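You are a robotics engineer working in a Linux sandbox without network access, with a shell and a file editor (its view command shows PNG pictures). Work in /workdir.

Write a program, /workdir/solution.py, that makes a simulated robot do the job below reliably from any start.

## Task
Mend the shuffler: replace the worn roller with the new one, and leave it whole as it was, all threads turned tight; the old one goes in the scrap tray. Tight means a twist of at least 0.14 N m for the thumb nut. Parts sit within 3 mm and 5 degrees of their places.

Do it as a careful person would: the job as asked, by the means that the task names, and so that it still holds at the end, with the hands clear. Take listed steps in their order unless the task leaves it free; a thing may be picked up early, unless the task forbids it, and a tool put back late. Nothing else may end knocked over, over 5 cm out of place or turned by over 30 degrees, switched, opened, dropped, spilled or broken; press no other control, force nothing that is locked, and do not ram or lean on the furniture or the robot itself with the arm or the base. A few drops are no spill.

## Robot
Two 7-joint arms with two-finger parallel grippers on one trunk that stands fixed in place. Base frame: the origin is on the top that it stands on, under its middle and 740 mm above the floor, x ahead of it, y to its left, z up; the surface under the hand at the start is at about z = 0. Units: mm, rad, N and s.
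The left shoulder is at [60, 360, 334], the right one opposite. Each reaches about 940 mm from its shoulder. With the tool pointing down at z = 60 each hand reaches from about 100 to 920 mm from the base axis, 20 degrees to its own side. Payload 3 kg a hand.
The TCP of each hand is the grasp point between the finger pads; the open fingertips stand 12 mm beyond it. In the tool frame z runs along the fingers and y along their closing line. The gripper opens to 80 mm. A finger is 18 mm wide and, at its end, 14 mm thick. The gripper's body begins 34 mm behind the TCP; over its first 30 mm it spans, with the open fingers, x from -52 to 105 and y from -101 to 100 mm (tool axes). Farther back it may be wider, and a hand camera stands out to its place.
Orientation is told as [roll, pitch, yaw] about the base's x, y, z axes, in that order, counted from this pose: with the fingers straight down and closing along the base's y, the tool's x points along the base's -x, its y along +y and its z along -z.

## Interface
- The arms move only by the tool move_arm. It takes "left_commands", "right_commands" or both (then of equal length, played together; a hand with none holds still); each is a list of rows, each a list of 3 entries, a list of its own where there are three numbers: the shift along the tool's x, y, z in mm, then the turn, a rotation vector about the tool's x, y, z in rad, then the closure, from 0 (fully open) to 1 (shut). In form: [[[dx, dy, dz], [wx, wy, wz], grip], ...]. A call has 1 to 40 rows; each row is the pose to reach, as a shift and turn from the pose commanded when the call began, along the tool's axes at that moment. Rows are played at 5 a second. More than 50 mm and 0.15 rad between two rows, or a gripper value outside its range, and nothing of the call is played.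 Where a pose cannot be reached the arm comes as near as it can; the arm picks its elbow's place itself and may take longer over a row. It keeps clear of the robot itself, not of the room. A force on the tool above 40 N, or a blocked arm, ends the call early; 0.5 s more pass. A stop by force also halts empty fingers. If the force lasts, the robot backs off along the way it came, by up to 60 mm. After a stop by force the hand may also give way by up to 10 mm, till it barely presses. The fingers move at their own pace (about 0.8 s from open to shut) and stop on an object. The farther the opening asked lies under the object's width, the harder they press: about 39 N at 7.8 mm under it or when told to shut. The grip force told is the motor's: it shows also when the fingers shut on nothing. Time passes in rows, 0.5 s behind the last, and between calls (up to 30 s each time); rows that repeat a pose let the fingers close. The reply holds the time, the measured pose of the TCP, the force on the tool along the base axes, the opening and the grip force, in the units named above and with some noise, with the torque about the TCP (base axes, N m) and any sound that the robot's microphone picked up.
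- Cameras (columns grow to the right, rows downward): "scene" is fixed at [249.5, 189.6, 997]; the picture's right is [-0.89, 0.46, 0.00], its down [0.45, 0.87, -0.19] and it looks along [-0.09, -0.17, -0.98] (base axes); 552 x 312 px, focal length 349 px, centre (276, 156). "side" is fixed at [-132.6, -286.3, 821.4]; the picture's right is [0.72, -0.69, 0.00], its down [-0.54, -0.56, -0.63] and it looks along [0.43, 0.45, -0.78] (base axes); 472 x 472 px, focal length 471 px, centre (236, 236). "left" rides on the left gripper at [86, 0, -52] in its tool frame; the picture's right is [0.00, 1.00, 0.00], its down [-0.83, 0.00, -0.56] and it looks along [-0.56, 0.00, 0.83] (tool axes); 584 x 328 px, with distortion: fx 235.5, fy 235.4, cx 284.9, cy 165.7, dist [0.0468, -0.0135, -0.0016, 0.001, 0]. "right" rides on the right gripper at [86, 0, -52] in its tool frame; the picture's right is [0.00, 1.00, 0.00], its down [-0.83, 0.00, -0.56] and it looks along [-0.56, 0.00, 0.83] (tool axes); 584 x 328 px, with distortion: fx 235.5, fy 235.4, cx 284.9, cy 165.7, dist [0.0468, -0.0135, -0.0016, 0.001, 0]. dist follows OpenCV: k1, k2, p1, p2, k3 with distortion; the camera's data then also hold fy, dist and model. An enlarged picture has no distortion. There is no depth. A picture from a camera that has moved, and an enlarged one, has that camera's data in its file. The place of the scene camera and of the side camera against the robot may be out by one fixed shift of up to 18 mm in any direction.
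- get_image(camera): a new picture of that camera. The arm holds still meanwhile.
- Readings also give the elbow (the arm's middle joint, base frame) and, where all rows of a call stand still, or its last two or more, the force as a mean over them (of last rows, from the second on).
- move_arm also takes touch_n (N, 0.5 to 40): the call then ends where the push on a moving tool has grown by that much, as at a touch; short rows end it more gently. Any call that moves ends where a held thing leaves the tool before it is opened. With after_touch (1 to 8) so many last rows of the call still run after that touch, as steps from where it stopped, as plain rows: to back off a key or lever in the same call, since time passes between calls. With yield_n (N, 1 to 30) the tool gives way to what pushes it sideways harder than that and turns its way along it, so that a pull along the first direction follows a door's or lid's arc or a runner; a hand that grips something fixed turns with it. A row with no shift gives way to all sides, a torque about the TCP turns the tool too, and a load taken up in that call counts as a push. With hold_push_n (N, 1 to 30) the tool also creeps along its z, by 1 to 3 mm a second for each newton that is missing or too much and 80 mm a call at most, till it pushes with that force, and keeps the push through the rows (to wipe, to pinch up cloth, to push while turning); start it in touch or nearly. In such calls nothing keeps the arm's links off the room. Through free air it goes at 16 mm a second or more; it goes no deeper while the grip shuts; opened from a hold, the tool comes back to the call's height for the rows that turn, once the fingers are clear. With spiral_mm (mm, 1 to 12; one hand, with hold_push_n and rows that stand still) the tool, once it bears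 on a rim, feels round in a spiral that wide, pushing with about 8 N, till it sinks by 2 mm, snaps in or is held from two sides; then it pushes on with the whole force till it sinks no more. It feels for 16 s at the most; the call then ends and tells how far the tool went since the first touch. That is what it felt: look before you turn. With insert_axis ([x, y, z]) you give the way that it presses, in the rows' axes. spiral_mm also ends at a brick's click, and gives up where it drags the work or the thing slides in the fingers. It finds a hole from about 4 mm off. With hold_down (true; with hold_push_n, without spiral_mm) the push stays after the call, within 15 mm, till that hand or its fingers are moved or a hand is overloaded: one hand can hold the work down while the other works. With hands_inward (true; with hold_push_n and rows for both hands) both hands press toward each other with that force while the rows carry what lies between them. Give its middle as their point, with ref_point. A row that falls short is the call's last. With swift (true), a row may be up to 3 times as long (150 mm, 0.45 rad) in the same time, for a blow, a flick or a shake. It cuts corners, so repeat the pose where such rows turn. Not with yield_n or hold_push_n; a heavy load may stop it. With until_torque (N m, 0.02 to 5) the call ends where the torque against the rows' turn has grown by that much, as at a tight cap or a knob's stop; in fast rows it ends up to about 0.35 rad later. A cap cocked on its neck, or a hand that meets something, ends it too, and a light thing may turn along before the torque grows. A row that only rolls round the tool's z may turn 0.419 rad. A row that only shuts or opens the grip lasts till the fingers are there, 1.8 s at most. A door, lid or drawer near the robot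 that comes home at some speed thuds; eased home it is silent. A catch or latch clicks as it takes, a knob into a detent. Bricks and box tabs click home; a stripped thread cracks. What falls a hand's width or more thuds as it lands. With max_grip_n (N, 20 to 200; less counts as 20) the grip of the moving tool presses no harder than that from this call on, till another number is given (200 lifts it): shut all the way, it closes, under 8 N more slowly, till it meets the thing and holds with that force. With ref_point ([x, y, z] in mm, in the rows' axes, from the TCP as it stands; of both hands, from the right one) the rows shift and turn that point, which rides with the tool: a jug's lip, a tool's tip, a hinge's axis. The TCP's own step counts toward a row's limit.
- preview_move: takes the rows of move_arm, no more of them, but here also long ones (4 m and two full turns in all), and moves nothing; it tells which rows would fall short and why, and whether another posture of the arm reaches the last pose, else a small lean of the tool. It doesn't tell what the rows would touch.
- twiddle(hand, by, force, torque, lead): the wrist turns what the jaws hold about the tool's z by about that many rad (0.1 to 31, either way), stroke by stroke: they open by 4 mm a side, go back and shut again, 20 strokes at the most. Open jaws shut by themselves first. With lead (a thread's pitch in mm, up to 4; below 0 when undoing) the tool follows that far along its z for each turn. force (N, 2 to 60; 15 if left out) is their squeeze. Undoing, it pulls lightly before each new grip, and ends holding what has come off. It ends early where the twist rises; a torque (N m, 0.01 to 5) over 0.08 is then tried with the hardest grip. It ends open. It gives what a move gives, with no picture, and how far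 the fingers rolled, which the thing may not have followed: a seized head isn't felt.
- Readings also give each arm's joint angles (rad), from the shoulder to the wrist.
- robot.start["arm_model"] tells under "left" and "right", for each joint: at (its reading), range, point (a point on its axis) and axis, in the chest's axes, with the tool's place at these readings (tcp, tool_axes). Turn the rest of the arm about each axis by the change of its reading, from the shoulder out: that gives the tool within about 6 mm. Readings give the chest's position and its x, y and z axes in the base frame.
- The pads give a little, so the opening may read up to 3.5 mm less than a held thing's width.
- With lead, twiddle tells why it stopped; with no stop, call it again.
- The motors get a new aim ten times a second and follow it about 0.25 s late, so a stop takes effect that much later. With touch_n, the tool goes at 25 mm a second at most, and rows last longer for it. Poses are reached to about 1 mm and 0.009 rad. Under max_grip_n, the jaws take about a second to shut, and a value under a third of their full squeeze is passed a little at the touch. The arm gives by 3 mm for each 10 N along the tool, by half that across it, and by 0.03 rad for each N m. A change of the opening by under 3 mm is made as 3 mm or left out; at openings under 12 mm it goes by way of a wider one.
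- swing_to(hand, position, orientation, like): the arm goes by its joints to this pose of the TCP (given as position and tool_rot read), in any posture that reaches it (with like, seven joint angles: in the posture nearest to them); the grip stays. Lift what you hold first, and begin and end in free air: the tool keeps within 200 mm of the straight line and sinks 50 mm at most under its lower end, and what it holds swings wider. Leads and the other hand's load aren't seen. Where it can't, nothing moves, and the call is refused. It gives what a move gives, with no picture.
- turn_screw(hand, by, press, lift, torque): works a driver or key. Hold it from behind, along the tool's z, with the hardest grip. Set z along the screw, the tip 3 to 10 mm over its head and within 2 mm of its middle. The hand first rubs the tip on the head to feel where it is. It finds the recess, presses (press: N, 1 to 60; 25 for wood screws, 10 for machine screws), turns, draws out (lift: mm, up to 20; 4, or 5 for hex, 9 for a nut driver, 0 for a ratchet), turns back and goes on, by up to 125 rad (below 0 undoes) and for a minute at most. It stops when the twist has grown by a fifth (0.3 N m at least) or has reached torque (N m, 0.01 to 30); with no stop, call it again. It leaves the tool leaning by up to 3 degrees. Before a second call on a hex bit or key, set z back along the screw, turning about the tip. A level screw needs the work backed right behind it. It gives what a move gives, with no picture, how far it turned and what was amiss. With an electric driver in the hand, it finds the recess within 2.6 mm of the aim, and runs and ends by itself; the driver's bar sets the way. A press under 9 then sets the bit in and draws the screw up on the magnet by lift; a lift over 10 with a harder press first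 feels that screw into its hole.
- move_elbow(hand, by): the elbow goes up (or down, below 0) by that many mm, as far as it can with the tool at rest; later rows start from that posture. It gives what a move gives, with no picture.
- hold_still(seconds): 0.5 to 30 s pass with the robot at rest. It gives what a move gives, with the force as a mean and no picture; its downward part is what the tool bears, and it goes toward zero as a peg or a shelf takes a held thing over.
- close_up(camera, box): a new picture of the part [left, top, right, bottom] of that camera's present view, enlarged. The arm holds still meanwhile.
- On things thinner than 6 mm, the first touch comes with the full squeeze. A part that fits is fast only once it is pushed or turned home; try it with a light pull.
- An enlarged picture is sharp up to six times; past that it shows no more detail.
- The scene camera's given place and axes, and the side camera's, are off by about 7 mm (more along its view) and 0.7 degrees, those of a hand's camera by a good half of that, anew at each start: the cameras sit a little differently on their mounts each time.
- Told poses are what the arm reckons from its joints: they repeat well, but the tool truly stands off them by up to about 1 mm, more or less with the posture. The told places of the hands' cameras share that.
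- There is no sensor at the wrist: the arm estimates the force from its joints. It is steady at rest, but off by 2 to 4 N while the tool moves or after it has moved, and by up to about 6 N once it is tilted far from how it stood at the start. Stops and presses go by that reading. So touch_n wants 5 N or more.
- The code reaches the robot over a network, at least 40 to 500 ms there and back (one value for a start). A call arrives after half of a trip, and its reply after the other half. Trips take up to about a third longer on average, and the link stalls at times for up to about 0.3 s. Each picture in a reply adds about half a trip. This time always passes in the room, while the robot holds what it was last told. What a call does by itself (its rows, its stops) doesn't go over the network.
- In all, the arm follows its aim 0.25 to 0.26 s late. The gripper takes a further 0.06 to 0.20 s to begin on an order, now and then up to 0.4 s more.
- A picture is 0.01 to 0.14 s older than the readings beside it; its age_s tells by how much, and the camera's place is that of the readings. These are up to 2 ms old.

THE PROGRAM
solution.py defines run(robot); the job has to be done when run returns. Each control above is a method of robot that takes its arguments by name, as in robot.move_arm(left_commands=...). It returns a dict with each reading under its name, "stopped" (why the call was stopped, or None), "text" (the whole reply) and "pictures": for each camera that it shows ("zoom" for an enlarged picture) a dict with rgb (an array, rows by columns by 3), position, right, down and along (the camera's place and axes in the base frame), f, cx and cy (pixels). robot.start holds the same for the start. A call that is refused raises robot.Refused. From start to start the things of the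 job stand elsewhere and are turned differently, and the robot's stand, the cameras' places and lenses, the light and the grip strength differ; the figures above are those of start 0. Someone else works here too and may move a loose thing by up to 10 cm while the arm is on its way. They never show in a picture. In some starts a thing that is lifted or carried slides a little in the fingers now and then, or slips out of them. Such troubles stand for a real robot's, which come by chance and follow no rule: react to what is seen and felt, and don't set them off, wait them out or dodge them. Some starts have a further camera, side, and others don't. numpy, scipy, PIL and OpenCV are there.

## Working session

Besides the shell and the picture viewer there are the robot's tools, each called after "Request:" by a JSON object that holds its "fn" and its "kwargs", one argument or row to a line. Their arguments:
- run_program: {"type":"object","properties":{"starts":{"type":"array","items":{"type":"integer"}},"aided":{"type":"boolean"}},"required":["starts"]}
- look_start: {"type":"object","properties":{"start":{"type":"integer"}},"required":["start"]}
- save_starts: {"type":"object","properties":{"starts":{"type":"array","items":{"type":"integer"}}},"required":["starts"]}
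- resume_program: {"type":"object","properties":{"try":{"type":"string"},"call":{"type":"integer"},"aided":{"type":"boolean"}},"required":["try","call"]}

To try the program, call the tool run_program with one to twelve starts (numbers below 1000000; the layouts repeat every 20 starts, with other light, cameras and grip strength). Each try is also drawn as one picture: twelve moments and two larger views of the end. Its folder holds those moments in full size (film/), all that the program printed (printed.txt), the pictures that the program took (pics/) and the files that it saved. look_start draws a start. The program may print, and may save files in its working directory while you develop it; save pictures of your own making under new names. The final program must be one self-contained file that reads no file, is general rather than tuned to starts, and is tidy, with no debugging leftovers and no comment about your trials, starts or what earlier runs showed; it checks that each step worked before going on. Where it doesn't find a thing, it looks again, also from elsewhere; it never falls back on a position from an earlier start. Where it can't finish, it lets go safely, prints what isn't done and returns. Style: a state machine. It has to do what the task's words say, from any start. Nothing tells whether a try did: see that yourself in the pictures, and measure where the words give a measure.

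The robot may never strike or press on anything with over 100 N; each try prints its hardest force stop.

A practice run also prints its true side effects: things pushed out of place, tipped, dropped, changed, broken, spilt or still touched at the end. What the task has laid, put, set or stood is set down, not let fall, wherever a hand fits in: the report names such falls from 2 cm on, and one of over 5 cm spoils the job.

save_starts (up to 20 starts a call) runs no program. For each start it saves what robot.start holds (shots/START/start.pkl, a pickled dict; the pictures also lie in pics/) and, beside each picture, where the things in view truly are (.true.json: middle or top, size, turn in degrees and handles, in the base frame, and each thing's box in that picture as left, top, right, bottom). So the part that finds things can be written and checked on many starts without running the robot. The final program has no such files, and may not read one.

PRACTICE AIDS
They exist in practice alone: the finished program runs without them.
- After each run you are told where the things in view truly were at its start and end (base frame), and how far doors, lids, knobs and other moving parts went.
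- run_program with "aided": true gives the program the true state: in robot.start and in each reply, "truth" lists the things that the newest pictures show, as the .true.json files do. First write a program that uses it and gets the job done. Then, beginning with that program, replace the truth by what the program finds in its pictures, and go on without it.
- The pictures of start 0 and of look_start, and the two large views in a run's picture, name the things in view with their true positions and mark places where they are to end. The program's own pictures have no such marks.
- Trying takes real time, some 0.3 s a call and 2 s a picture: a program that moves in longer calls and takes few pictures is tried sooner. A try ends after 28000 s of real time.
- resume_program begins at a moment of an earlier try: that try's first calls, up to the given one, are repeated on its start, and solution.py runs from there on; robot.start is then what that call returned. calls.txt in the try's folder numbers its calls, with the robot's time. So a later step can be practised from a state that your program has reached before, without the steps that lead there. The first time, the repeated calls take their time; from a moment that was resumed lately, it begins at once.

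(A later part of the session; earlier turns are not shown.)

```bash
cd /workdir && ls && cat base.py && cat tab.py && python3 tab.py && cat ortho.py mont.py
```

```text
base.py
ex1.py
ex2.py
ex3.py
ex4.py
ex5.py
ex6.py
ex7.py
mont.py
ortho.py
pics
runs
shots
solution.py
start0
tab.py
v
import numpy as np, cv2, pickle
from scipy.spatial.transform import Rotation as Rot
R0=np.diag([-1.,1,-1])
def rpy2R(r): return Rot.from_euler('xyz',r).as_matrix()@R0
def R2rpy(R): return Rot.from_matrix(R@R0).as_euler('xyz')
def down(yaw,pitch=0,roll=0): return Rot.from_euler('z',yaw).as_matrix()@Rot.from_euler('xy',[roll,pitch]).as_matrix()@R0
class Arm:
    def __init__(s,robot,h):
        s.r=robot; s.h=h; s.last=robot.start; s.grip=0. if robot.start[h+'_grip_width']>78 else 1.; s.sync()
    def sync(s):
        s.p=np.array(s.last[s.h+'_position'],float); s.R=rpy2R(s.last[s.h+'_tool_rot'])
    def show(s,tag=''):
        o=s.last;h=s.h
        print(tag,'t',o['t'],'p',o[h+'_position'],'rot',o[h+'_tool_rot'],'F',o[h+'_ft_force'],'T',o[h+'_torque'],'w',o[h+'_grip_width'],o[h+'_gripper_force'],'stop',o['stopped'],'| cmd',np.round(s.p,1))
    def go(s,p=None,R=None,grip=None,step=45,ang=0.14,hold=0,tag='',**kw):
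        p=s.p if p is None else np.array(p,float); R=s.R if R is None else R
        if grip is not None: s.grip=grip
        d=s.R.T@(p-s.p); w=Rot.from_matrix(s.R.T@R).as_rotvec()
        n=int(max(1,np.ceil(np.linalg.norm(d)/step),np.ceil(np.linalg.norm(w)/ang)))
        rows=[[list(d*k/n),list(w*k/n),s.grip] for k in range(1,n+1)]
        rows+=[rows[-1]]*hold
        s.last=s.r.move_arm(**{s.h+'_commands':rows},**kw)
        s.p,s.R=p,R
        extra=s.last['text'].split('chest axes')[-1].split('\n')[1:]
        if extra: print('   >>',extra)
        if s.last['stopped'] or 'short' in s.last['text']: s.sync()
        s.show(tag)
        return s.last
    def meas(s): return np.array(s.last[s.h+'_position'],float),rpy2R(s.last[s.h+'_tool_rot'])
    def fine(s,p,R=None,n=3,tol=0.25):
        R=s.R if R is None else R; p=np.array(p,float)
        for k in range(n):
            m,Rm=s.meas()
            if np.linalg.norm(m-p)<tol and Rot.from_matrix(R@Rm.T).magnitude()<0.004: break
            s.go(s.p+p-m,R@Rm.T@s.R,tag='fine')
        print('      err',np.round(s.meas()[0]-p,2))
    def call(s,name,**kw):
        s.last=getattr(s.r,name)(hand=s.h,**kw); s.sync(); s.show(name); print('   >>',s.last['text'].split('chest axes')[-1].split('\n')[1:],s.last[s.h+'_joint angles'],s.last[s.h+'_elbow']); return s.last
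def truth(o,name): return [t for t in o['truth'] if t['name']==name]
def save(pic,name):
    cv2.imwrite(name+'.png',pic['rgb'][...,::-1]); pickle.dump(pic,open(name+'.pkl','wb'))
def frame(t):
    a=np.radians(t['yaw']); c=np.array(t.get('centre',t.get('top')),float)
    M=Rot.from_euler('z',a).as_matrix()
    return lambda x,y,z: np.array([c[0],c[1],0])+M@[x,y,z]
def view(A,target,yaw,dist,pitch=0,v=0.45):
    R=down(yaw,pitch)
    d=np.array([-np.sin(0.6-v*0),0,np.cos(0.6)]); a=0.598-v
    d=np.array([-np.sin(a),0,np.cos(a)])
    cam=np.array(target)-R@d*dist
    return cam-R@np.array([86,0,-52.]),R
def proj(pic,P):
    d=np.array(P)-pic['position']; z=d@pic['along']
    return np.array([pic['cx']+pic['f']*(d@pic['right'])/z,pic['cy']+pic['f']*(d@pic['down'])/z])
def zoom(A,target,half,name):
    cam=A.p+A.R@np.array([86,0,-52.]); pic=dict(position=cam,right=A.R@[0,1,0],down=A.R@[-.8265,0,-.563],along=A.R@[-.563,0,.8265],f=235.5,cx=284.9,cy=165.7)
    u=proj(pic,target); z=(np.array(target)-cam)@pic['along']; r=235.5*half/z
    b=[max(0,u[0]-r*1.3),max(0,u[1]-r),min(584,u[0]+r*1.3),min(328,u[1]+r)]
    o=A.r.close_up(camera=A.h,box=[int(x) for x in b]); pic=o['pictures']['zoom']; pic['tool']=(A.last[A.h+'_position'],A.last[A.h+'_tool_rot']); pic['truth']=o.get('truth'); save(pic,name)
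def tr(o,names=('thumb nut','card shuffler','card feeder','new roller','worn roller','feed roller')):
    for t in o.get('truth',[]):
        if t['name'] in names: print('    ',t['name'],t['centre'],t['yaw'],t['tilt'])
import json,glob,pickle
for s in range(20):
    th={}
    for f in sorted(glob.glob(f'shots/{s}/pics/*.true.json')):
        for t in json.load(open(f))['things']:
            th[(t['name'],tuple(t.get('centre',t.get('top'))))]=t
    d=pickle.load(open(f'shots/{s}/start.pkl','rb'))
    print('---',s,list(d['pictures']),d['left_position'],d['right_position'],d['left_tool_rot'],d['right_tool_rot'],d['chest position'], d['arm_model']['left']['point'][0])
    for k,t in sorted(th.items()): print('   ',k,t['size'],t['yaw'],t.get('tilt'))
--- 0 ['scene', 'right', 'left', 'side'] [417.2, 385.4, 346.1] [484.3, 32.6, 367.1] [0.0, 0.0, 0.0] [0.0, 0.0, 0.0] [-0.0, -0.1, 334.0] [60.0, 360.0, 0.0]
    ('card feeder', (308.0, 178.0, 90.0)) [120.0, 136.0, 30.0] -84.0 0
    ('card shuffler', (313.0, 132.0, 46.0)) [220.0, 136.0, 91.0] -84.0 0
    ('feed roller', (305.0, 203.0, 69.0)) [22.0, 68.0, 22.0] -84.0 9
    ('leaflet', (560.0, 22.0, 133.0)) [420.0, 193.0, 265.0] -90.0 0
    ('new roller', (296.0, 302.0, 19.0)) [22.0, 68.0, 22.0] -112.0 11
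    ('roller rest', (296.0, 302.0, 11.0)) [50.0, 80.0, 21.0] -112.0 0
    ('scrap tray', (205.0, -150.0, 4.0)) [120.0, 90.0] -90.0 None
    ('thumb nut', (250.0, 172.0, 91.0)) [21.0, 21.0, 24.0] -84.0 0
    ('thumb nut', (365.0, 185.0, 91.0)) [21.0, 21.0, 24.0] -84.0 0
    ('worn roller', (310.0, 153.0, 69.0)) [22.0, 68.0, 22.0] -84.0 9
--- 1 ['scene', 'right', 'left', 'side'] [472.9, 476.6, 293.8] [550.8, 45.3, 314.5] [0.0, 0.002, -0.002] [0.0, 0.0, -0.002] [0.0, 0.0, 333.9] [60.0, 360.0, 0.0]
    ('card feeder', (175.0, 147.0, 90.0)) [120.0, 136.0, 30.0] -91.0 0
    ('card shuffler', (174.0, 101.0, 46.0)) [220.0, 136.0, 91.0] -91.0 0
    ('feed roller', (175.0, 172.0, 69.0)) [22.0, 68.0, 22.0] -91.0 9
    ('leaflet', (493.0, 184.0, 133.0)) [420.0, 193.0, 265.0] -76.0 0
    ('new roller', (265.0, 297.0, 19.0)) [22.0, 68.0, 22.0] -82.0 11
    ('roller rest', (265.0, 298.0, 11.0)) [50.0, 80.0, 21.0] -82.0 0
    ('scrap tray', (205.0, -200.0, 4.0)) [120.0, 90.0] -90.0 None
    ('thumb nut', (117.0, 149.0, 91.0)) [21.0, 21.0, 24.0] -91.0 0
    ('thumb nut', (233.0, 147.0, 91.0)) [21.0, 21.0, 24.0] -91.0 0
    ('worn roller', (174.0, 122.0, 69.0)) [22.0, 68.0, 22.0] -91.0 9
--- 2 ['scene', 'right', 'left', 'side'] [505.5, 300.4, 292.6] [508.8, -175.8, 280.3] [0.0, 0.0, 0.0] [0.0, 0.0, 0.002] [-0.1, 0.1, 333.9] [60.0, 360.0, 0.0]
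    ('card feeder', (408.0, 96.0, 90.0)) [120.0, 136.0, 30.0] -114.0 0
    ('card shuffler', (389.0, 54.0, 46.0)) [220.0, 136.0, 91.0] -114.0 0
    ('feed roller', (418.0, 119.0, 69.0)) [22.0, 68.0, 22.0] -114.0 9
    ('leaflet', (660.0, -31.0, 133.0)) [420.0, 193.0, 265.0] -90.0 0
    ('new roller', (391.0, 243.0, 19.0)) [22.0, 68.0, 22.0] -103.0 11
    ('roller rest', (391.0, 244.0, 11.0)) [50.0, 80.0, 21.0] -103.0 0
    ('scrap tray', (305.0, -200.0, 4.0)) [120.0, 90.0] -90.0 None
    ('scrap tray', (305.0, -200.0, 13.0)) [130.0, 100.0, 25.0] -90.0 0
    ('thumb nut', (355.0, 121.0, 91.0)) [21.0, 21.0, 24.0] -114.0 0
    ('thumb nut', (461.0, 73.0, 91.0)) [21.0, 21.0, 24.0] -114.0 0
    ('worn roller', (398.0, 73.0, 69.0)) [22.0, 68.0, 22.0] -114.0 9
--- 3 ['scene', 'right', 'left', 'side'] [456.8, 428.3, 358.2] [521.1, -7.8, 316.0] [0.0, 0.0, -0.002] [0.0, 0.0, 0.0] [0.0, 0.0, 334.0] [60.0, 360.0, 0.0]
    ('card feeder', (264.0, 126.0, 90.0)) [120.0, 136.0, 30.0] -141.0 0
    ('card shuffler', (228.0, 97.0, 46.0)) [220.0, 136.0, 91.0] -141.0 0
    ('feed roller', (283.0, 142.0, 69.0)) [22.0, 68.0, 22.0] -141.0 9
    ('leaflet', (598.0, 137.0, 133.0)) [420.0, 193.0, 265.0] -92.0 0
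    ('new roller', (216.0, 288.0, 19.0)) [22.0, 68.0, 22.0] -70.0 11
    ('scrap tray', (255.0, -200.0, 4.0)) [120.0, 90.0] -90.0 None
    ('thumb nut', (228.0, 172.0, 91.0)) [21.0, 21.0, 24.0] -141.0 0
    ('thumb nut', (301.0, 82.0, 91.0)) [21.0, 21.0, 24.0] -141.0 0
    ('worn roller', (244.0, 111.0, 69.0)) [22.0, 68.0, 22.0] -141.0 9
--- 4 ['scene', 'right', 'left', 'side'] [458.8, 490.7, 324.2] [671.9, -56.1, 276.9] [0.0, 0.0, -0.002] [0.0, 0.0, 0.0] [0.0, 0.1, 334.1] [60.0, 360.0, 0.0]
    ('card feeder', (313.0, 183.0, 90.0)) [120.0, 136.0, 30.0] -113.0 0
    ('card shuffler', (296.0, 141.0, 46.0)) [220.0, 136.0, 91.0] -113.0 0
    ('feed roller', (323.0, 207.0, 69.0)) [22.0, 68.0, 22.0] -113.0 9
    ('leaflet', (598.0, 173.0, 133.0)) [420.0, 193.0, 265.0] -99.0 0
    ('new roller', (196.0, 326.0, 19.0)) [22.0, 68.0, 22.0] -65.0 11
    ('roller rest', (196.0, 327.0, 11.0)) [50.0, 80.0, 21.0] -65.0 0
    ('scrap tray', (305.0, -100.0, 4.0)) [120.0, 90.0] -90.0 None
    ('thumb nut', (260.0, 207.0, 91.0)) [21.0, 21.0, 24.0] -113.0 0
    ('thumb nut', (367.0, 162.0, 91.0)) [21.0, 21.0, 24.0] -113.0 0
    ('worn roller', (304.0, 161.0, 69.0)) [22.0, 68.0, 22.0] -113.0 9
--- 5 ['scene', 'right', 'left', 'side'] [434.0, 353.5, 325.5] [658.1, -44.2, 315.9] [0.0, 0.0, 0.0] [0.0, 0.0, 0.0] [-0.0, -0.1, 334.2] [60.0, 360.0, 0.0]
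    ('card feeder', (288.0, 159.0, 90.0)) [120.0, 136.0, 30.0] -116.0 0
    ('card shuffler', (268.0, 117.0, 46.0)) [220.0, 136.0, 91.0] -116.0 0
    ('feed roller', (300.0, 182.0, 69.0)) [22.0, 68.0, 22.0] -116.0 9
    ('leaflet', (544.0, -20.0, 133.0)) [420.0, 193.0, 265.0] -84.0 0
    ('new roller', (361.0, 333.0, 19.0)) [22.0, 68.0, 22.0] -57.0 11
    ('roller rest', (361.0, 334.0, 11.0)) [50.0, 80.0, 21.0] -57.0 0
    ('scrap tray', (305.0, -150.0, 4.0)) [120.0, 90.0] -90.0 None
    ('thumb nut', (237.0, 185.0, 91.0)) [21.0, 21.0, 24.0] -116.0 0
    ('thumb nut', (341.0, 134.0, 91.0)) [21.0, 21.0, 24.0] -116.0 0
    ('worn roller', (278.0, 137.0, 69.0)) [22.0, 68.0, 22.0] -116.0 9
--- 6 ['scene', 'right', 'left', 'side'] [489.1, 460.5, 284.4] [484.3, -28.4, 345.8] [0.0, 0.0, -0.002] [0.0, 0.0, 0.0] [-0.1, 0.0, 333.9] [60.0, 360.0, 0.0]
    ('card feeder', (239.0, 150.0, 90.0)) [120.0, 136.0, 30.0] -94.0 0
    ('card shuffler', (236.0, 104.0, 46.0)) [220.0, 136.0, 91.0] -94.0 0
    ('feed roller', (241.0, 175.0, 69.0)) [22.0, 68.0, 22.0] -94.0 9
    ('leaflet', (479.0, 87.0, 133.0)) [420.0, 193.0, 265.0] -94.0 0
    ('new roller', (253.0, 306.0, 19.0)) [22.0, 68.0, 22.0] -73.0 11
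    ('roller rest', (253.0, 306.0, 11.0)) [50.0, 80.0, 21.0] -73.0 0
    ('scrap tray', (205.0, -200.0, 4.0)) [120.0, 90.0] -90.0 None
    ('thumb nut', (181.0, 155.0, 91.0)) [21.0, 21.0, 24.0] -94.0 0
    ('thumb nut', (297.0, 146.0, 91.0)) [21.0, 21.0, 24.0] -94.0 0
    ('worn roller', (237.0, 125.0, 69.0)) [22.0, 68.0, 22.0] -94.0 9
--- 7 ['scene', 'right', 'left', 'side'] [523.1, 385.0, 301.8] [522.3, -92.4, 363.7] [0.0, 0.0, 0.0] [0.0, 0.002, 0.0] [0.0, -0.2, 333.9] [60.0, 360.0, 0.0]
    ('card feeder', (275.0, 147.0, 90.0)) [120.0, 136.0, 30.0] -68.0 0
    ('card shuffler', (293.0, 104.0, 46.0)) [220.0, 136.0, 91.0] -68.0 0
    ('feed roller', (266.0, 171.0, 69.0)) [22.0, 68.0, 22.0] -68.0 9
    ('leaflet', (516.0, 84.0, 133.0)) [420.0, 193.0, 265.0] -89.0 0
    ('new roller', (107.0, 204.0, 19.0)) [22.0, 68.0, 22.0] -78.0 11
    ('scrap tray', (255.0, -150.0, 4.0)) [120.0, 90.0] -90.0 None
    ('thumb nut', (221.0, 126.0, 91.0)) [21.0, 21.0, 24.0] -68.0 0
    ('thumb nut', (329.0, 169.0, 91.0)) [21.0, 21.0, 24.0] -68.0 0
    ('worn roller', (285.0, 124.0, 69.0)) [22.0, 68.0, 22.0] -68.0 9
--- 8 ['scene', 'right', 'left', 'side'] [470.8, 463.4, 303.4] [558.5, -44.5, 345.1] [0.0, 0.0, 0.0] [0.002, 0.0, 0.0] [0.2, -0.1, 333.9] [60.0, 360.0, 0.0]
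    ('card feeder', (164.0, 97.0, 90.0)) [120.0, 136.0, 30.0] -80.0 0
    ('card shuffler', (172.0, 52.0, 46.0)) [220.0, 136.0, 91.0] -80.0 0
    ('feed roller', (160.0, 122.0, 69.0)) [22.0, 68.0, 22.0] -80.0 9
    ('leaflet', (616.0, 146.0, 133.0)) [420.0, 193.0, 265.0] -95.0 0
    ('new roller', (354.0, 311.0, 19.0)) [22.0, 68.0, 22.0] -125.0 11
    ('roller rest', (354.0, 312.0, 11.0)) [50.0, 80.0, 21.0] -125.0 0
    ('scrap tray', (392.0, 46.0, 4.0)) [120.0, 90.0] -45.0 None
    ('scrap tray', (392.0, 46.0, 13.0)) [130.0, 100.0, 25.0] -45.0 0
    ('thumb nut', (107.0, 88.0, 91.0)) [21.0, 21.0, 24.0] -80.0 0
    ('thumb nut', (221.0, 108.0, 91.0)) [21.0, 21.0, 24.0] -80.0 0
    ('worn roller', (169.0, 73.0, 69.0)) [22.0, 68.0, 22.0] -80.0 9
--- 9 ['scene', 'right', 'left', 'side'] [565.2, 283.6, 325.1] [574.2, -248.9, 367.0] [0.0, 0.0, 0.0] [0.0, 0.0, 0.0] [0.1, -0.0, 334.1] [60.0, 360.0, 0.0]
    ('card feeder', (412.0, 44.0, 90.0)) [120.0, 136.0, 30.0] -121.0 0
    ('card shuffler', (388.0, 4.0, 46.0)) [220.0, 136.0, 91.0] -121.0 0
    ('feed roller', (425.0, 65.0, 69.0)) [22.0, 68.0, 22.0] -121.0 9
    ('leaflet', (638.0, 34.0, 133.0)) [420.0, 193.0, 265.0] -96.0 0
    ('new roller', (312.0, 256.0, 19.0)) [22.0, 68.0, 22.0] -83.0 11
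    ('roller rest', (312.0, 257.0, 11.0)) [50.0, 80.0, 21.0] -83.0 0
    ('scrap tray', (305.0, -250.0, 4.0)) [120.0, 90.0] -90.0 None
    ('thumb nut', (363.0, 75.0, 91.0)) [21.0, 21.0, 24.0] -121.0 0
    ('thumb nut', (462.0, 14.0, 91.0)) [21.0, 21.0, 24.0] -121.0 0
    ('worn roller', (399.0, 23.0, 69.0)) [22.0, 68.0, 22.0] -121.0 9
--- 10 ['scene', 'right', 'left', 'side'] [567.3, 359.6, 270.4] [634.8, -170.9, 328.7] [0.0, -0.002, -0.002] [0.0, 0.0, 0.0] [0.1, -0.1, 333.9] [60.0, 360.0, 0.0]
    ('card feeder', (228.0, 91.0, 90.0)) [120.0, 136.0, 30.0] -72.0 0
    ('card shuffler', (243.0, 47.0, 46.0)) [220.0, 136.0, 91.0] -72.0 0
    ('feed roller', (220.0, 115.0, 69.0)) [22.0, 68.0, 22.0] -72.0 9
    ('leaflet', (542.0, -23.0, 133.0)) [420.0, 193.0, 265.0] -75.0 0
    ('new roller', (358.0, 271.0, 19.0)) [22.0, 68.0, 22.0] -56.0 11
    ('roller rest', (358.0, 271.0, 11.0)) [50.0, 80.0, 21.0] -56.0 0
    ('scrap tray', (255.0, -200.0, 4.0)) [120.0, 90.0] -90.0 None
    ('thumb nut', (173.0, 74.0, 91.0)) [21.0, 21.0, 24.0] -72.0 0
    ('thumb nut', (283.0, 110.0, 91.0)) [21.0, 21.0, 24.0] -72.0 0
    ('worn roller', (236.0, 68.0, 69.0)) [22.0, 68.0, 22.0] -72.0 9
--- 11 ['scene', 'right', 'left', 'side'] [525.1, 268.6, 262.6] [502.6, -201.2, 294.2] [0.0, 0.0, -0.002] [0.0, 0.002, 0.002] [0.0, -0.2, 334.0] [60.0, 360.0, 0.0]
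    ('card feeder', (236.0, 62.0, 90.0)) [120.0, 136.0, 30.0] -26.0 0
    ('card shuffler', (277.0, 42.0, 46.0)) [220.0, 136.0, 91.0] -26.0 0
    ('feed roller', (213.0, 73.0, 69.0)) [22.0, 68.0, 22.0] -26.0 9
    ('leaflet', (607.0, 22.0, 133.0)) [420.0, 193.0, 265.0] -92.0 0
    ('new roller', (273.0, 275.0, 19.0)) [22.0, 68.0, 22.0] -62.0 11
    ('roller rest', (273.0, 276.0, 11.0)) [50.0, 80.0, 21.0] -62.0 0
    ('scrap tray', (305.0, -200.0, 4.0)) [120.0, 90.0] -90.0 None
    ('scrap tray', (305.0, -200.0, 13.0)) [130.0, 100.0, 25.0] -90.0 0
    ('thumb nut', (210.0, 11.0, 91.0)) [21.0, 21.0, 24.0] -26.0 0
    ('thumb nut', (260.0, 115.0, 91.0)) [21.0, 21.0, 24.0] -26.0 0
    ('worn roller', (258.0, 52.0, 69.0)) [22.0, 68.0, 22.0] -26.0 9
--- 12 ['scene', 'right', 'left', 'side'] [454.5, 494.7, 362.8] [558.2, 43.0, 346.1] [0.0, 0.0, 0.0] [0.0, 0.0, 0.0] [-0.0, 0.1, 334.0] [60.0, 360.0, 0.0]
    ('card feeder', (176.0, 163.0, 90.0)) [120.0, 136.0, 30.0] -18.0 0
    ('card shuffler', (220.0, 149.0, 46.0)) [220.0, 136.0, 91.0] -18.0 0
    ('feed roller', (152.0, 171.0, 69.0)) [22.0, 68.0, 22.0] -18.0 9
    ('leaflet', (558.0, 179.0, 133.0)) [420.0, 193.0, 265.0] -100.0 0
    ('new roller', (344.0, 323.0, 19.0)) [22.0, 68.0, 22.0] -85.0 11
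    ('roller rest', (344.0, 324.0, 11.0)) [50.0, 80.0, 21.0] -85.0 0
    ('scrap tray', (305.0, -150.0, 4.0)) [120.0, 90.0] -90.0 None
    ('thumb nut', (157.0, 108.0, 91.0)) [21.0, 21.0, 24.0] -18.0 0
    ('thumb nut', (193.0, 219.0, 91.0)) [21.0, 21.0, 24.0] -18.0 0
    ('worn roller', (199.0, 156.0, 69.0)) [22.0, 68.0, 22.0] -18.0 9
--- 13 ['scene', 'right', 'left', 'side'] [455.0, 326.3, 304.4] [506.6, -141.0, 352.8] [0.0, 0.0, 0.0] [0.0, 0.0, 0.0] [0.1, -0.1, 333.9] [60.0, 360.0, 0.0]
    ('card feeder', (357.0, 116.0, 90.0)) [120.0, 136.0, 30.0] -139.0 0
    ('card shuffler', (322.0, 86.0, 46.0)) [220.0, 136.0, 91.0] -139.0 0
    ('feed roller', (376.0, 133.0, 69.0)) [22.0, 68.0, 22.0] -139.0 9
    ('leaflet', (587.0, -69.0, 133.0)) [420.0, 193.0, 265.0] -84.0 0
    ('new roller', (241.0, 268.0, 19.0)) [22.0, 68.0, 22.0] -109.0 11
    ('roller rest', (241.0, 269.0, 11.0)) [50.0, 80.0, 21.0] -109.0 0
    ('scrap tray', (255.0, -200.0, 4.0)) [120.0, 90.0] -90.0 None
    ('scrap tray', (255.0, -200.0, 13.0)) [130.0, 100.0, 25.0] -90.0 0
    ('thumb nut', (319.0, 161.0, 91.0)) [21.0, 21.0, 24.0] -139.0 0
    ('thumb nut', (396.0, 74.0, 91.0)) [21.0, 21.0, 24.0] -139.0 0
    ('worn roller', (338.0, 100.0, 69.0)) [22.0, 68.0, 22.0] -139.0 9
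--- 14 ['scene', 'right', 'left', 'side'] [462.3, 436.1, 354.9] [633.2, -0.8, 341.5] [0.0, 0.0, 0.0] [0.0, 0.0, 0.0] [-0.1, -0.1, 333.9] [60.0, 360.0, 0.0]
    ('card feeder', (365.0, 176.0, 90.0)) [120.0, 136.0, 30.0] -109.0 0
    ('card shuffler', (349.0, 133.0, 46.0)) [220.0, 136.0, 91.0] -109.0 0
    ('feed roller', (373.0, 200.0, 69.0)) [22.0, 68.0, 22.0] -109.0 9
    ('leaflet', (602.0, 237.0, 133.0)) [420.0, 193.0, 265.0] -101.0 0
    ('new roller', (375.0, 320.0, 19.0)) [22.0, 68.0, 22.0] -110.0 11
    ('roller rest', (375.0, 321.0, 11.0)) [50.0, 80.0, 21.0] -110.0 0
    ('scrap tray', (305.0, -150.0, 4.0)) [120.0, 90.0] -90.0 None
    ('thumb nut', (310.0, 196.0, 91.0)) [21.0, 21.0, 24.0] -109.0 0
    ('thumb nut', (420.0, 158.0, 91.0)) [21.0, 21.0, 24.0] -109.0 0
    ('worn roller', (356.0, 153.0, 69.0)) [22.0, 68.0, 22.0] -109.0 9
--- 15 ['scene', 'right', 'left', 'side'] [539.3, 350.7, 292.0] [538.6, -87.9, 350.7] [0.0, 0.0, 0.0] [0.0, 0.0, 0.0] [0.1, -0.2, 333.9] [60.0, 360.0, 0.0]
    ('card feeder', (314.0, 119.0, 90.0)) [120.0, 136.0, 30.0] -73.0 0
    ('card shuffler', (328.0, 75.0, 46.0)) [220.0, 136.0, 91.0] -73.0 0
    ('feed roller', (307.0, 143.0, 69.0)) [22.0, 68.0, 22.0] -73.0 9
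    ('leaflet', (586.0, 136.0, 133.0)) [420.0, 193.0, 265.0] -97.0 0
    ('new roller', (193.0, 294.0, 19.0)) [22.0, 68.0, 22.0] -92.0 11
    ('scrap tray', (305.0, -150.0, 4.0)) [120.0, 90.0] -90.0 None
    ('scrap tray', (305.0, -150.0, 13.0)) [130.0, 100.0, 25.0] -90.0 0
    ('thumb nut', (259.0, 103.0, 91.0)) [21.0, 21.0, 24.0] -73.0 0
    ('thumb nut', (370.0, 137.0, 91.0)) [21.0, 21.0, 24.0] -73.0 0
    ('worn roller', (321.0, 96.0, 69.0)) [22.0, 68.0, 22.0] -73.0 9
--- 16 ['scene', 'right', 'left', 'side'] [457.1, 448.2, 295.7] [520.5, -33.4, 350.8] [0.0, 0.0, 0.0] [0.0, 0.003, 0.002] [0.1, 0.1, 334.0] [60.0, 360.0, 0.0]
    ('card feeder', (423.0, 211.0, 90.0)) [120.0, 136.0, 30.0] -117.0 0
    ('card shuffler', (402.0, 170.0, 46.0)) [220.0, 136.0, 91.0] -117.0 0
    ('feed roller', (435.0, 234.0, 69.0)) [22.0, 68.0, 22.0] -117.0 9
    ('leaflet', (645.0, 264.0, 133.0)) [420.0, 193.0, 265.0] -91.0 0
    ('new roller', (171.0, 269.0, 19.0)) [22.0, 68.0, 22.0] -67.0 11
    ('roller rest', (170.0, 270.0, 11.0)) [50.0, 80.0, 21.0] -67.0 0
    ('scrap tray', (305.0, -100.0, 4.0)) [120.0, 90.0] -90.0 None
    ('scrap tray', (305.0, -100.0, 13.0)) [130.0, 100.0, 25.0] -90.0 0
    ('thumb nut', (372.0, 238.0, 91.0)) [21.0, 21.0, 24.0] -117.0 0
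    ('thumb nut', (475.0, 186.0, 91.0)) [21.0, 21.0, 24.0] -117.0 0
    ('worn roller', (412.0, 189.0, 69.0)) [22.0, 68.0, 22.0] -117.0 9
--- 17 ['scene', 'right', 'left', 'side'] [439.3, 328.7, 365.7] [615.7, -161.9, 352.7] [0.002, 0.0, 0.0] [0.0, 0.0, 0.0] [-0.2, -0.1, 334.1] [60.0, 360.0, 0.0]
    ('card feeder', (279.0, 127.0, 90.0)) [120.0, 136.0, 30.0] -82.0 0
    ('card shuffler', (286.0, 81.0, 46.0)) [220.0, 136.0, 91.0] -82.0 0
    ('feed roller', (276.0, 152.0, 69.0)) [22.0, 68.0, 22.0] -82.0 9
    ('leaflet', (545.0, -39.0, 133.0)) [420.0, 193.0, 265.0] -93.0 0
    ('new roller', (232.0, 259.0, 19.0)) [22.0, 68.0, 22.0] -125.0 11
    ('roller rest', (233.0, 259.0, 11.0)) [50.0, 80.0, 21.0] -125.0 0
    ('scrap tray', (205.0, -200.0, 4.0)) [120.0, 90.0] -90.0 None
    ('thumb nut', (222.0, 120.0, 91.0)) [21.0, 21.0, 24.0] -82.0 0
    ('thumb nut', (337.0, 136.0, 91.0)) [21.0, 21.0, 24.0] -82.0 0
    ('worn roller', (283.0, 103.0, 69.0)) [22.0, 68.0, 22.0] -82.0 9
--- 18 ['scene', 'right', 'left', 'side'] [390.9, 518.4, 291.7] [558.2, 71.9, 352.5] [0.0, 0.0, 0.0] [0.0, 0.0, 0.0] [0.1, -0.1, 333.8] [60.0, 360.0, 0.0]
    ('card feeder', (330.0, 207.0, 90.0)) [120.0, 136.0, 30.0] -118.0 0
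    ('card shuffler', (308.0, 166.0, 46.0)) [220.0, 136.0, 91.0] -118.0 0
    ('feed roller', (342.0, 229.0, 69.0)) [22.0, 68.0, 22.0] -118.0 9
    ('leaflet', (585.0, 95.0, 133.0)) [420.0, 193.0, 265.0] -105.0 0
    ('new roller', (194.0, 418.0, 19.0)) [22.0, 68.0, 22.0] -118.0 11
    ('roller rest', (194.0, 418.0, 11.0)) [50.0, 80.0, 21.0] -118.0 0
    ('scrap tray', (305.0, -50.0, 4.0)) [120.0, 90.0] -90.0 None
    ('scrap tray', (305.0, -50.0, 13.0)) [130.0, 100.0, 25.0] -90.0 0
    ('thumb nut', (279.0, 235.0, 91.0)) [21.0, 21.0, 24.0] -118.0 0
    ('thumb nut', (381.0, 180.0, 91.0)) [21.0, 21.0, 24.0] -118.0 0
    ('worn roller', (318.0, 185.0, 69.0)) [22.0, 68.0, 22.0] -118.0 9
--- 19 ['scene', 'right', 'left', 'side'] [511.4, 230.2, 352.1] [589.8, -187.3, 354.4] [0.0, 0.002, -0.001] [0.0, 0.0, 0.0] [0.1, -0.0, 334.0] [60.0, 360.0, 0.0]
    ('card feeder', (370.0, 76.0, 90.0)) [120.0, 136.0, 30.0] -118.0 0
    ('card shuffler', (348.0, 36.0, 46.0)) [220.0, 136.0, 91.0] -118.0 0
    ('feed roller', (382.0, 99.0, 69.0)) [22.0, 68.0, 22.0] -118.0 9
    ('leaflet', (576.0, 68.0, 133.0)) [420.0, 193.0, 265.0] -90.0 0
    ('new roller', (324.0, 254.0, 19.0)) [22.0, 68.0, 22.0] -67.0 11
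    ('roller rest', (324.0, 255.0, 11.0)) [50.0, 80.0, 21.0] -67.0 0
    ('scrap tray', (255.0, -200.0, 4.0)) [120.0, 90.0] -90.0 None
    ('thumb nut', (319.0, 104.0, 91.0)) [21.0, 21.0, 24.0] -118.0 0
    ('thumb nut', (421.0, 50.0, 91.0)) [21.0, 21.0, 24.0] -118.0 0
    ('worn roller', (358.0, 55.0, 69.0)) [22.0, 68.0, 22.0] -118.0 9
import numpy as np,cv2,pickle,sys
def ortho(pic,c,yaw,z,ext=(-75,75,-75,75),s=6,grid=10,gam=.7):
    a=np.radians(yaw); xs=np.arange(ext[0],ext[1],1/s); ys=np.arange(ext[3],ext[2],-1/s)
    X,Y=np.meshgrid(xs,ys)
    P=np.stack([c[0]+np.cos(a)*X-np.sin(a)*Y,c[1]+np.sin(a)*X+np.cos(a)*Y,np.full_like(X,z)],-1)-pic['position']
    d=P@pic['along']; u=pic['cx']+pic['f']*(P@pic['right'])/d; v=pic['cy']+pic['f']*(P@pic['down'])/d
    im=cv2.remap(pic['rgb'],u.astype('f4'),v.astype('f4'),cv2.INTER_CUBIC)[...,::-1]
    im=(255*(im/255.)**gam).astype('u1').copy()
    for g in range(-300,301,grid):
        x=int(round((g-ext[0])*s)); y=int(round((ext[3]-g)*s))
        ov=im.copy(); cv2.line(ov,(x,0),(x,im.shape[0]),(255,255,0),1); cv2.line(ov,(0,y),(im.shape[1],y),(255,255,0),1)
        im=cv2.addWeighted(im,.7,ov,.3,0)
        cv2.putText(im,str(g),(x+1,10),0,.35,(0,255,255),1); cv2.putText(im,str(g),(1,y-1),0,.35,(0,255,255),1)
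    return im
def ld(f): return pickle.load(open(f,'rb'))
import sys,cv2,numpy as np
out=sys.argv[1]; nc=int(sys.argv[2]); sc=float(sys.argv[3]); fs=sys.argv[4:]
rot=False;gam=1
if fs[0]=='rot': rot=True; fs=fs[1:]
if fs[0].startswith('g='): gam=float(fs[0][2:]); fs=fs[1:]
ims=[cv2.imread(f) for f in fs]
if rot: ims=[i[::-1,::-1].copy() for i in ims]
ims=[(255*(i/255.)**gam).astype(np.uint8) for i in ims]
ims=[cv2.resize(i,None,fx=sc,fy=sc,interpolation=cv2.INTER_CUBIC if sc>1 else cv2.INTER_AREA) for i in ims]
H=max(i.shape[0] for i in ims);W=max(i.shape[1] for i in ims)
nr=-(-len(ims)//nc)
M=np.zeros((nr*H,nc*W,3),np.uint8)
for k,i in enumerate(ims):
    M[k//nc*H:k//nc*H+i.shape[0],k%nc*W:k%nc*W+i.shape[1]]=i
    cv2.putText(M,fs[k].split('/')[-1][:-4],(k%nc*W+3,k//nc*H+14),0,.5,(0,255,255),1)
cv2.imwrite(out,M)
```

```bash
cd /workdir && cat ex7.py && ls runs && python3 -c "
import pickle
s=pickle.load(open('shots/0/start.pkl','rb'))
print(s.keys())
import json
print(json.dumps(s['arm_model'],default=lambda o:o.tolist())[:3000])
print(s['text'])
"
```

```text
def prev(A,poses):
    rows=[]
    for p,Rm,*w in poses:
        rows.append([list(A.R.T@(np.array(p)-A.p)),list(Rot.from_matrix(A.R.T@Rm).as_rotvec()),A.grip])
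    t=A.r.preview_move(**{A.h+'_commands':rows})['text']
    return t
def run(robot):
    L=Arm(robot,'left'); R=Arm(robot,'right')
    T={t['name']:t for t in robot.start['truth']}
    F=frame(T['card feeder']); ys=np.radians(T['card feeder']['yaw'])
    L.go(np.r_[L.p[:2],400]);L.go([420,560,400],down(0.5)); L.go([250,720,400],down(1.1))
    R.go(np.r_[R.p[:2],400]); R.go([430,-400,400],down(0.3))
    o=robot.get_image(camera='scene'); p=o['pictures']['scene']; p['truth']=o['truth']; save(p,'scene')
    o=robot.get_image(camera='right'); p=o['pictures']['right']; p['truth']=o['truth']; save(p,'s0')
    for k,(pp,yaw,pit) in enumerate([([330,-150,400],1.3,0.3),([330,100,400],1.3,0.3)]):
        R.go(pp,down(yaw,pit))
        o=robot.get_image(camera='right'); p=o['pictures']['right']; p['truth']=o['truth']; save(p,f's{k+1}')
    R.go([330,50,300],down(1.6))
    nr=T['new roller']; c=np.array(nr['centre'])+[0,0,6]
    for flip in (90,270):
        for roll in (-0.25,0,0.25):
            for pit in (-0.5,0,0.5):
                Rm=down(np.radians(nr['yaw']+flip),pit,roll)
                t=prev(R,[(c-Rm[:,2]*100,Rm),(c,Rm)])
                print('roller',nr['centre'],(nr['yaw']+flip),roll,pit,t[:150])
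    for sy in (-58,58):
        n=F(0,sy,103)
        for d in (1,-1):
            print('nut',n,d,prev(R,[(n+[0,0,100],down(1.6)),(n,down(1.6))]+[(n,down(1.6+d*0.3*k)) for k in range(1,10)])[:250])
    for k,yaw in enumerate([0.3,1.3,2.3,3.3]):
        p,Rm=view(R,F(0,0,80),yaw,210,0,0.3)
        R.go(p,Rm); zoom(R,F(0,0,80),85,f'd{k}')
002_start0
003_start0
004_start0
005_start0
006_start0
007_start0
008_start0
009_start0
010_start1
010_start10
010_start12
010_start14
010_start15
010_start16
010_start18
010_start3
010_start4
010_start7
010_start8
010_start9
dict_keys(['stopped', 'text', 't', 'left_position', 'left_tool_rot', 'left_ft_force', 'left_torque', 'left_grip_width', 'left_gripper_force', 'left_joint angles', 'left_elbow', 'right_position', 'right_tool_rot', 'right_ft_force', 'right_torque', 'right_grip_width', 'right_gripper_force', 'right_joint angles', 'right_elbow', 'chest position', 'chest axes', 'pictures', 'arm_model'])
{"left": {"at": [-0.06405, -0.60895, -0.00559, 2.61555, -0.00401, 1.13464, -0.06615], "range": [[-2.86234, 2.86234], [-1.72788, 1.72788], [-2.86234, 2.86234], [0.10472, 3.03687], [-2.86234, 2.86234], [-0.57596, 3.12414], [-3.64774, 2.07694]], "point": [[60.0, 360.0, 0.0], [60.0, 360.0, 0.0], [-120.4, 348.4, 259.2], [-52.9, 353.2, 306.4], [329.2, 379.2, 219.1], [329.2, 379.2, 219.1], [417.0, 385.1, 112.2]], "axis": [[0.0, 0.0, -1.0], [-0.064, 0.9979, 0.0], [0.5708, 0.0366, -0.8203], [-0.0686, 0.9976, -0.0032], [-0.9045, -0.0609, 0.4221], [-0.067, 0.9978, 0.0004], [-0.0004, -0.0004, 1.0]], "slides": [false, false, false, false, false, false, false], "tcp": [417.1, 385.2, 12.2], "tool_axes": [[-1.0, -0.0008, -0.0004], [-0.0008, 1.0, 0.0004], [0.0004, 0.0004, -1.0]]}, "right": {"at": [0.64542, 0.06789, 0.10402, 1.89333, -0.0075, 1.18037, 0.75259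], "range": [[-2.86234, 2.86234], [-1.72788, 1.72788], [-2.86234, 2.86234], [0.10472, 3.03687], [-2.86234, 2.86234], [-0.57596, 3.12414], [-3.64774, 2.07694]], "point": [[60.0, -360.0, 0.0], [60.0, -360.0, 0.0], [77.1, -347.1, 315.3], [137.4, -291.0, 309.7], [420.1, -27.4, 240.0], [420.1, -27.4, 240.0], [484.3, 32.7, 133.0]], "axis": [[0.0, 0.0, 1.0], [-0.6016, 0.7988, 0.0], [0.0542, 0.0408, 0.9977], [-0.681, 0.7322, 0.007], [0.6754, 0.6318, -0.3803], [-0.6831, 0.7303, 0.0002], [0.0, 0.0003, -1.0]], "slides": [false, false, false, false, false, false, false], "tcp": [484.3, 32.8, 33.0], "tool_axes": [[-1.0, 0.0005, 0.0], [0.0005, 1.0, 0.0003], [0.0, 0.0003, -1.0]]}}
t: 0.0
left_position: [417.2, 385.4, 346.1]
left_tool_rot: [0.0, 0.0, 0.0]
left_ft_force: [0.0, 0.0, 0.0]
left_torque: [0.0, 0.01, 0.01]
left_grip_width: 79.9
left_gripper_force: 0.1
left_joint angles: [-0.065, -0.609, -0.005, 2.616, -0.003, 1.134, -0.066]
left_elbow: [-52.9, 353.1, 640.0]
right_position: [484.3, 32.6, 367.1]
right_tool_rot: [0.0, 0.0, 0.0]
right_ft_force: [0.0, 0.0, -0.1]
right_torque: [0.01, 0.0, -0.01]
right_grip_width: 79.9
right_gripper_force: 0.0
right_joint angles: [0.646, 0.068, 0.105, 1.894, -0.007, 1.18, 0.752]
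right_elbow: [137.0, -291.1, 644.1]
chest position: [-0.0, -0.1, 334.0]
chest axes: [[1.0, 0.0, 0.0], [0.0, 1.0, 0.0], [0.0, 0.0, 1.0]]
```

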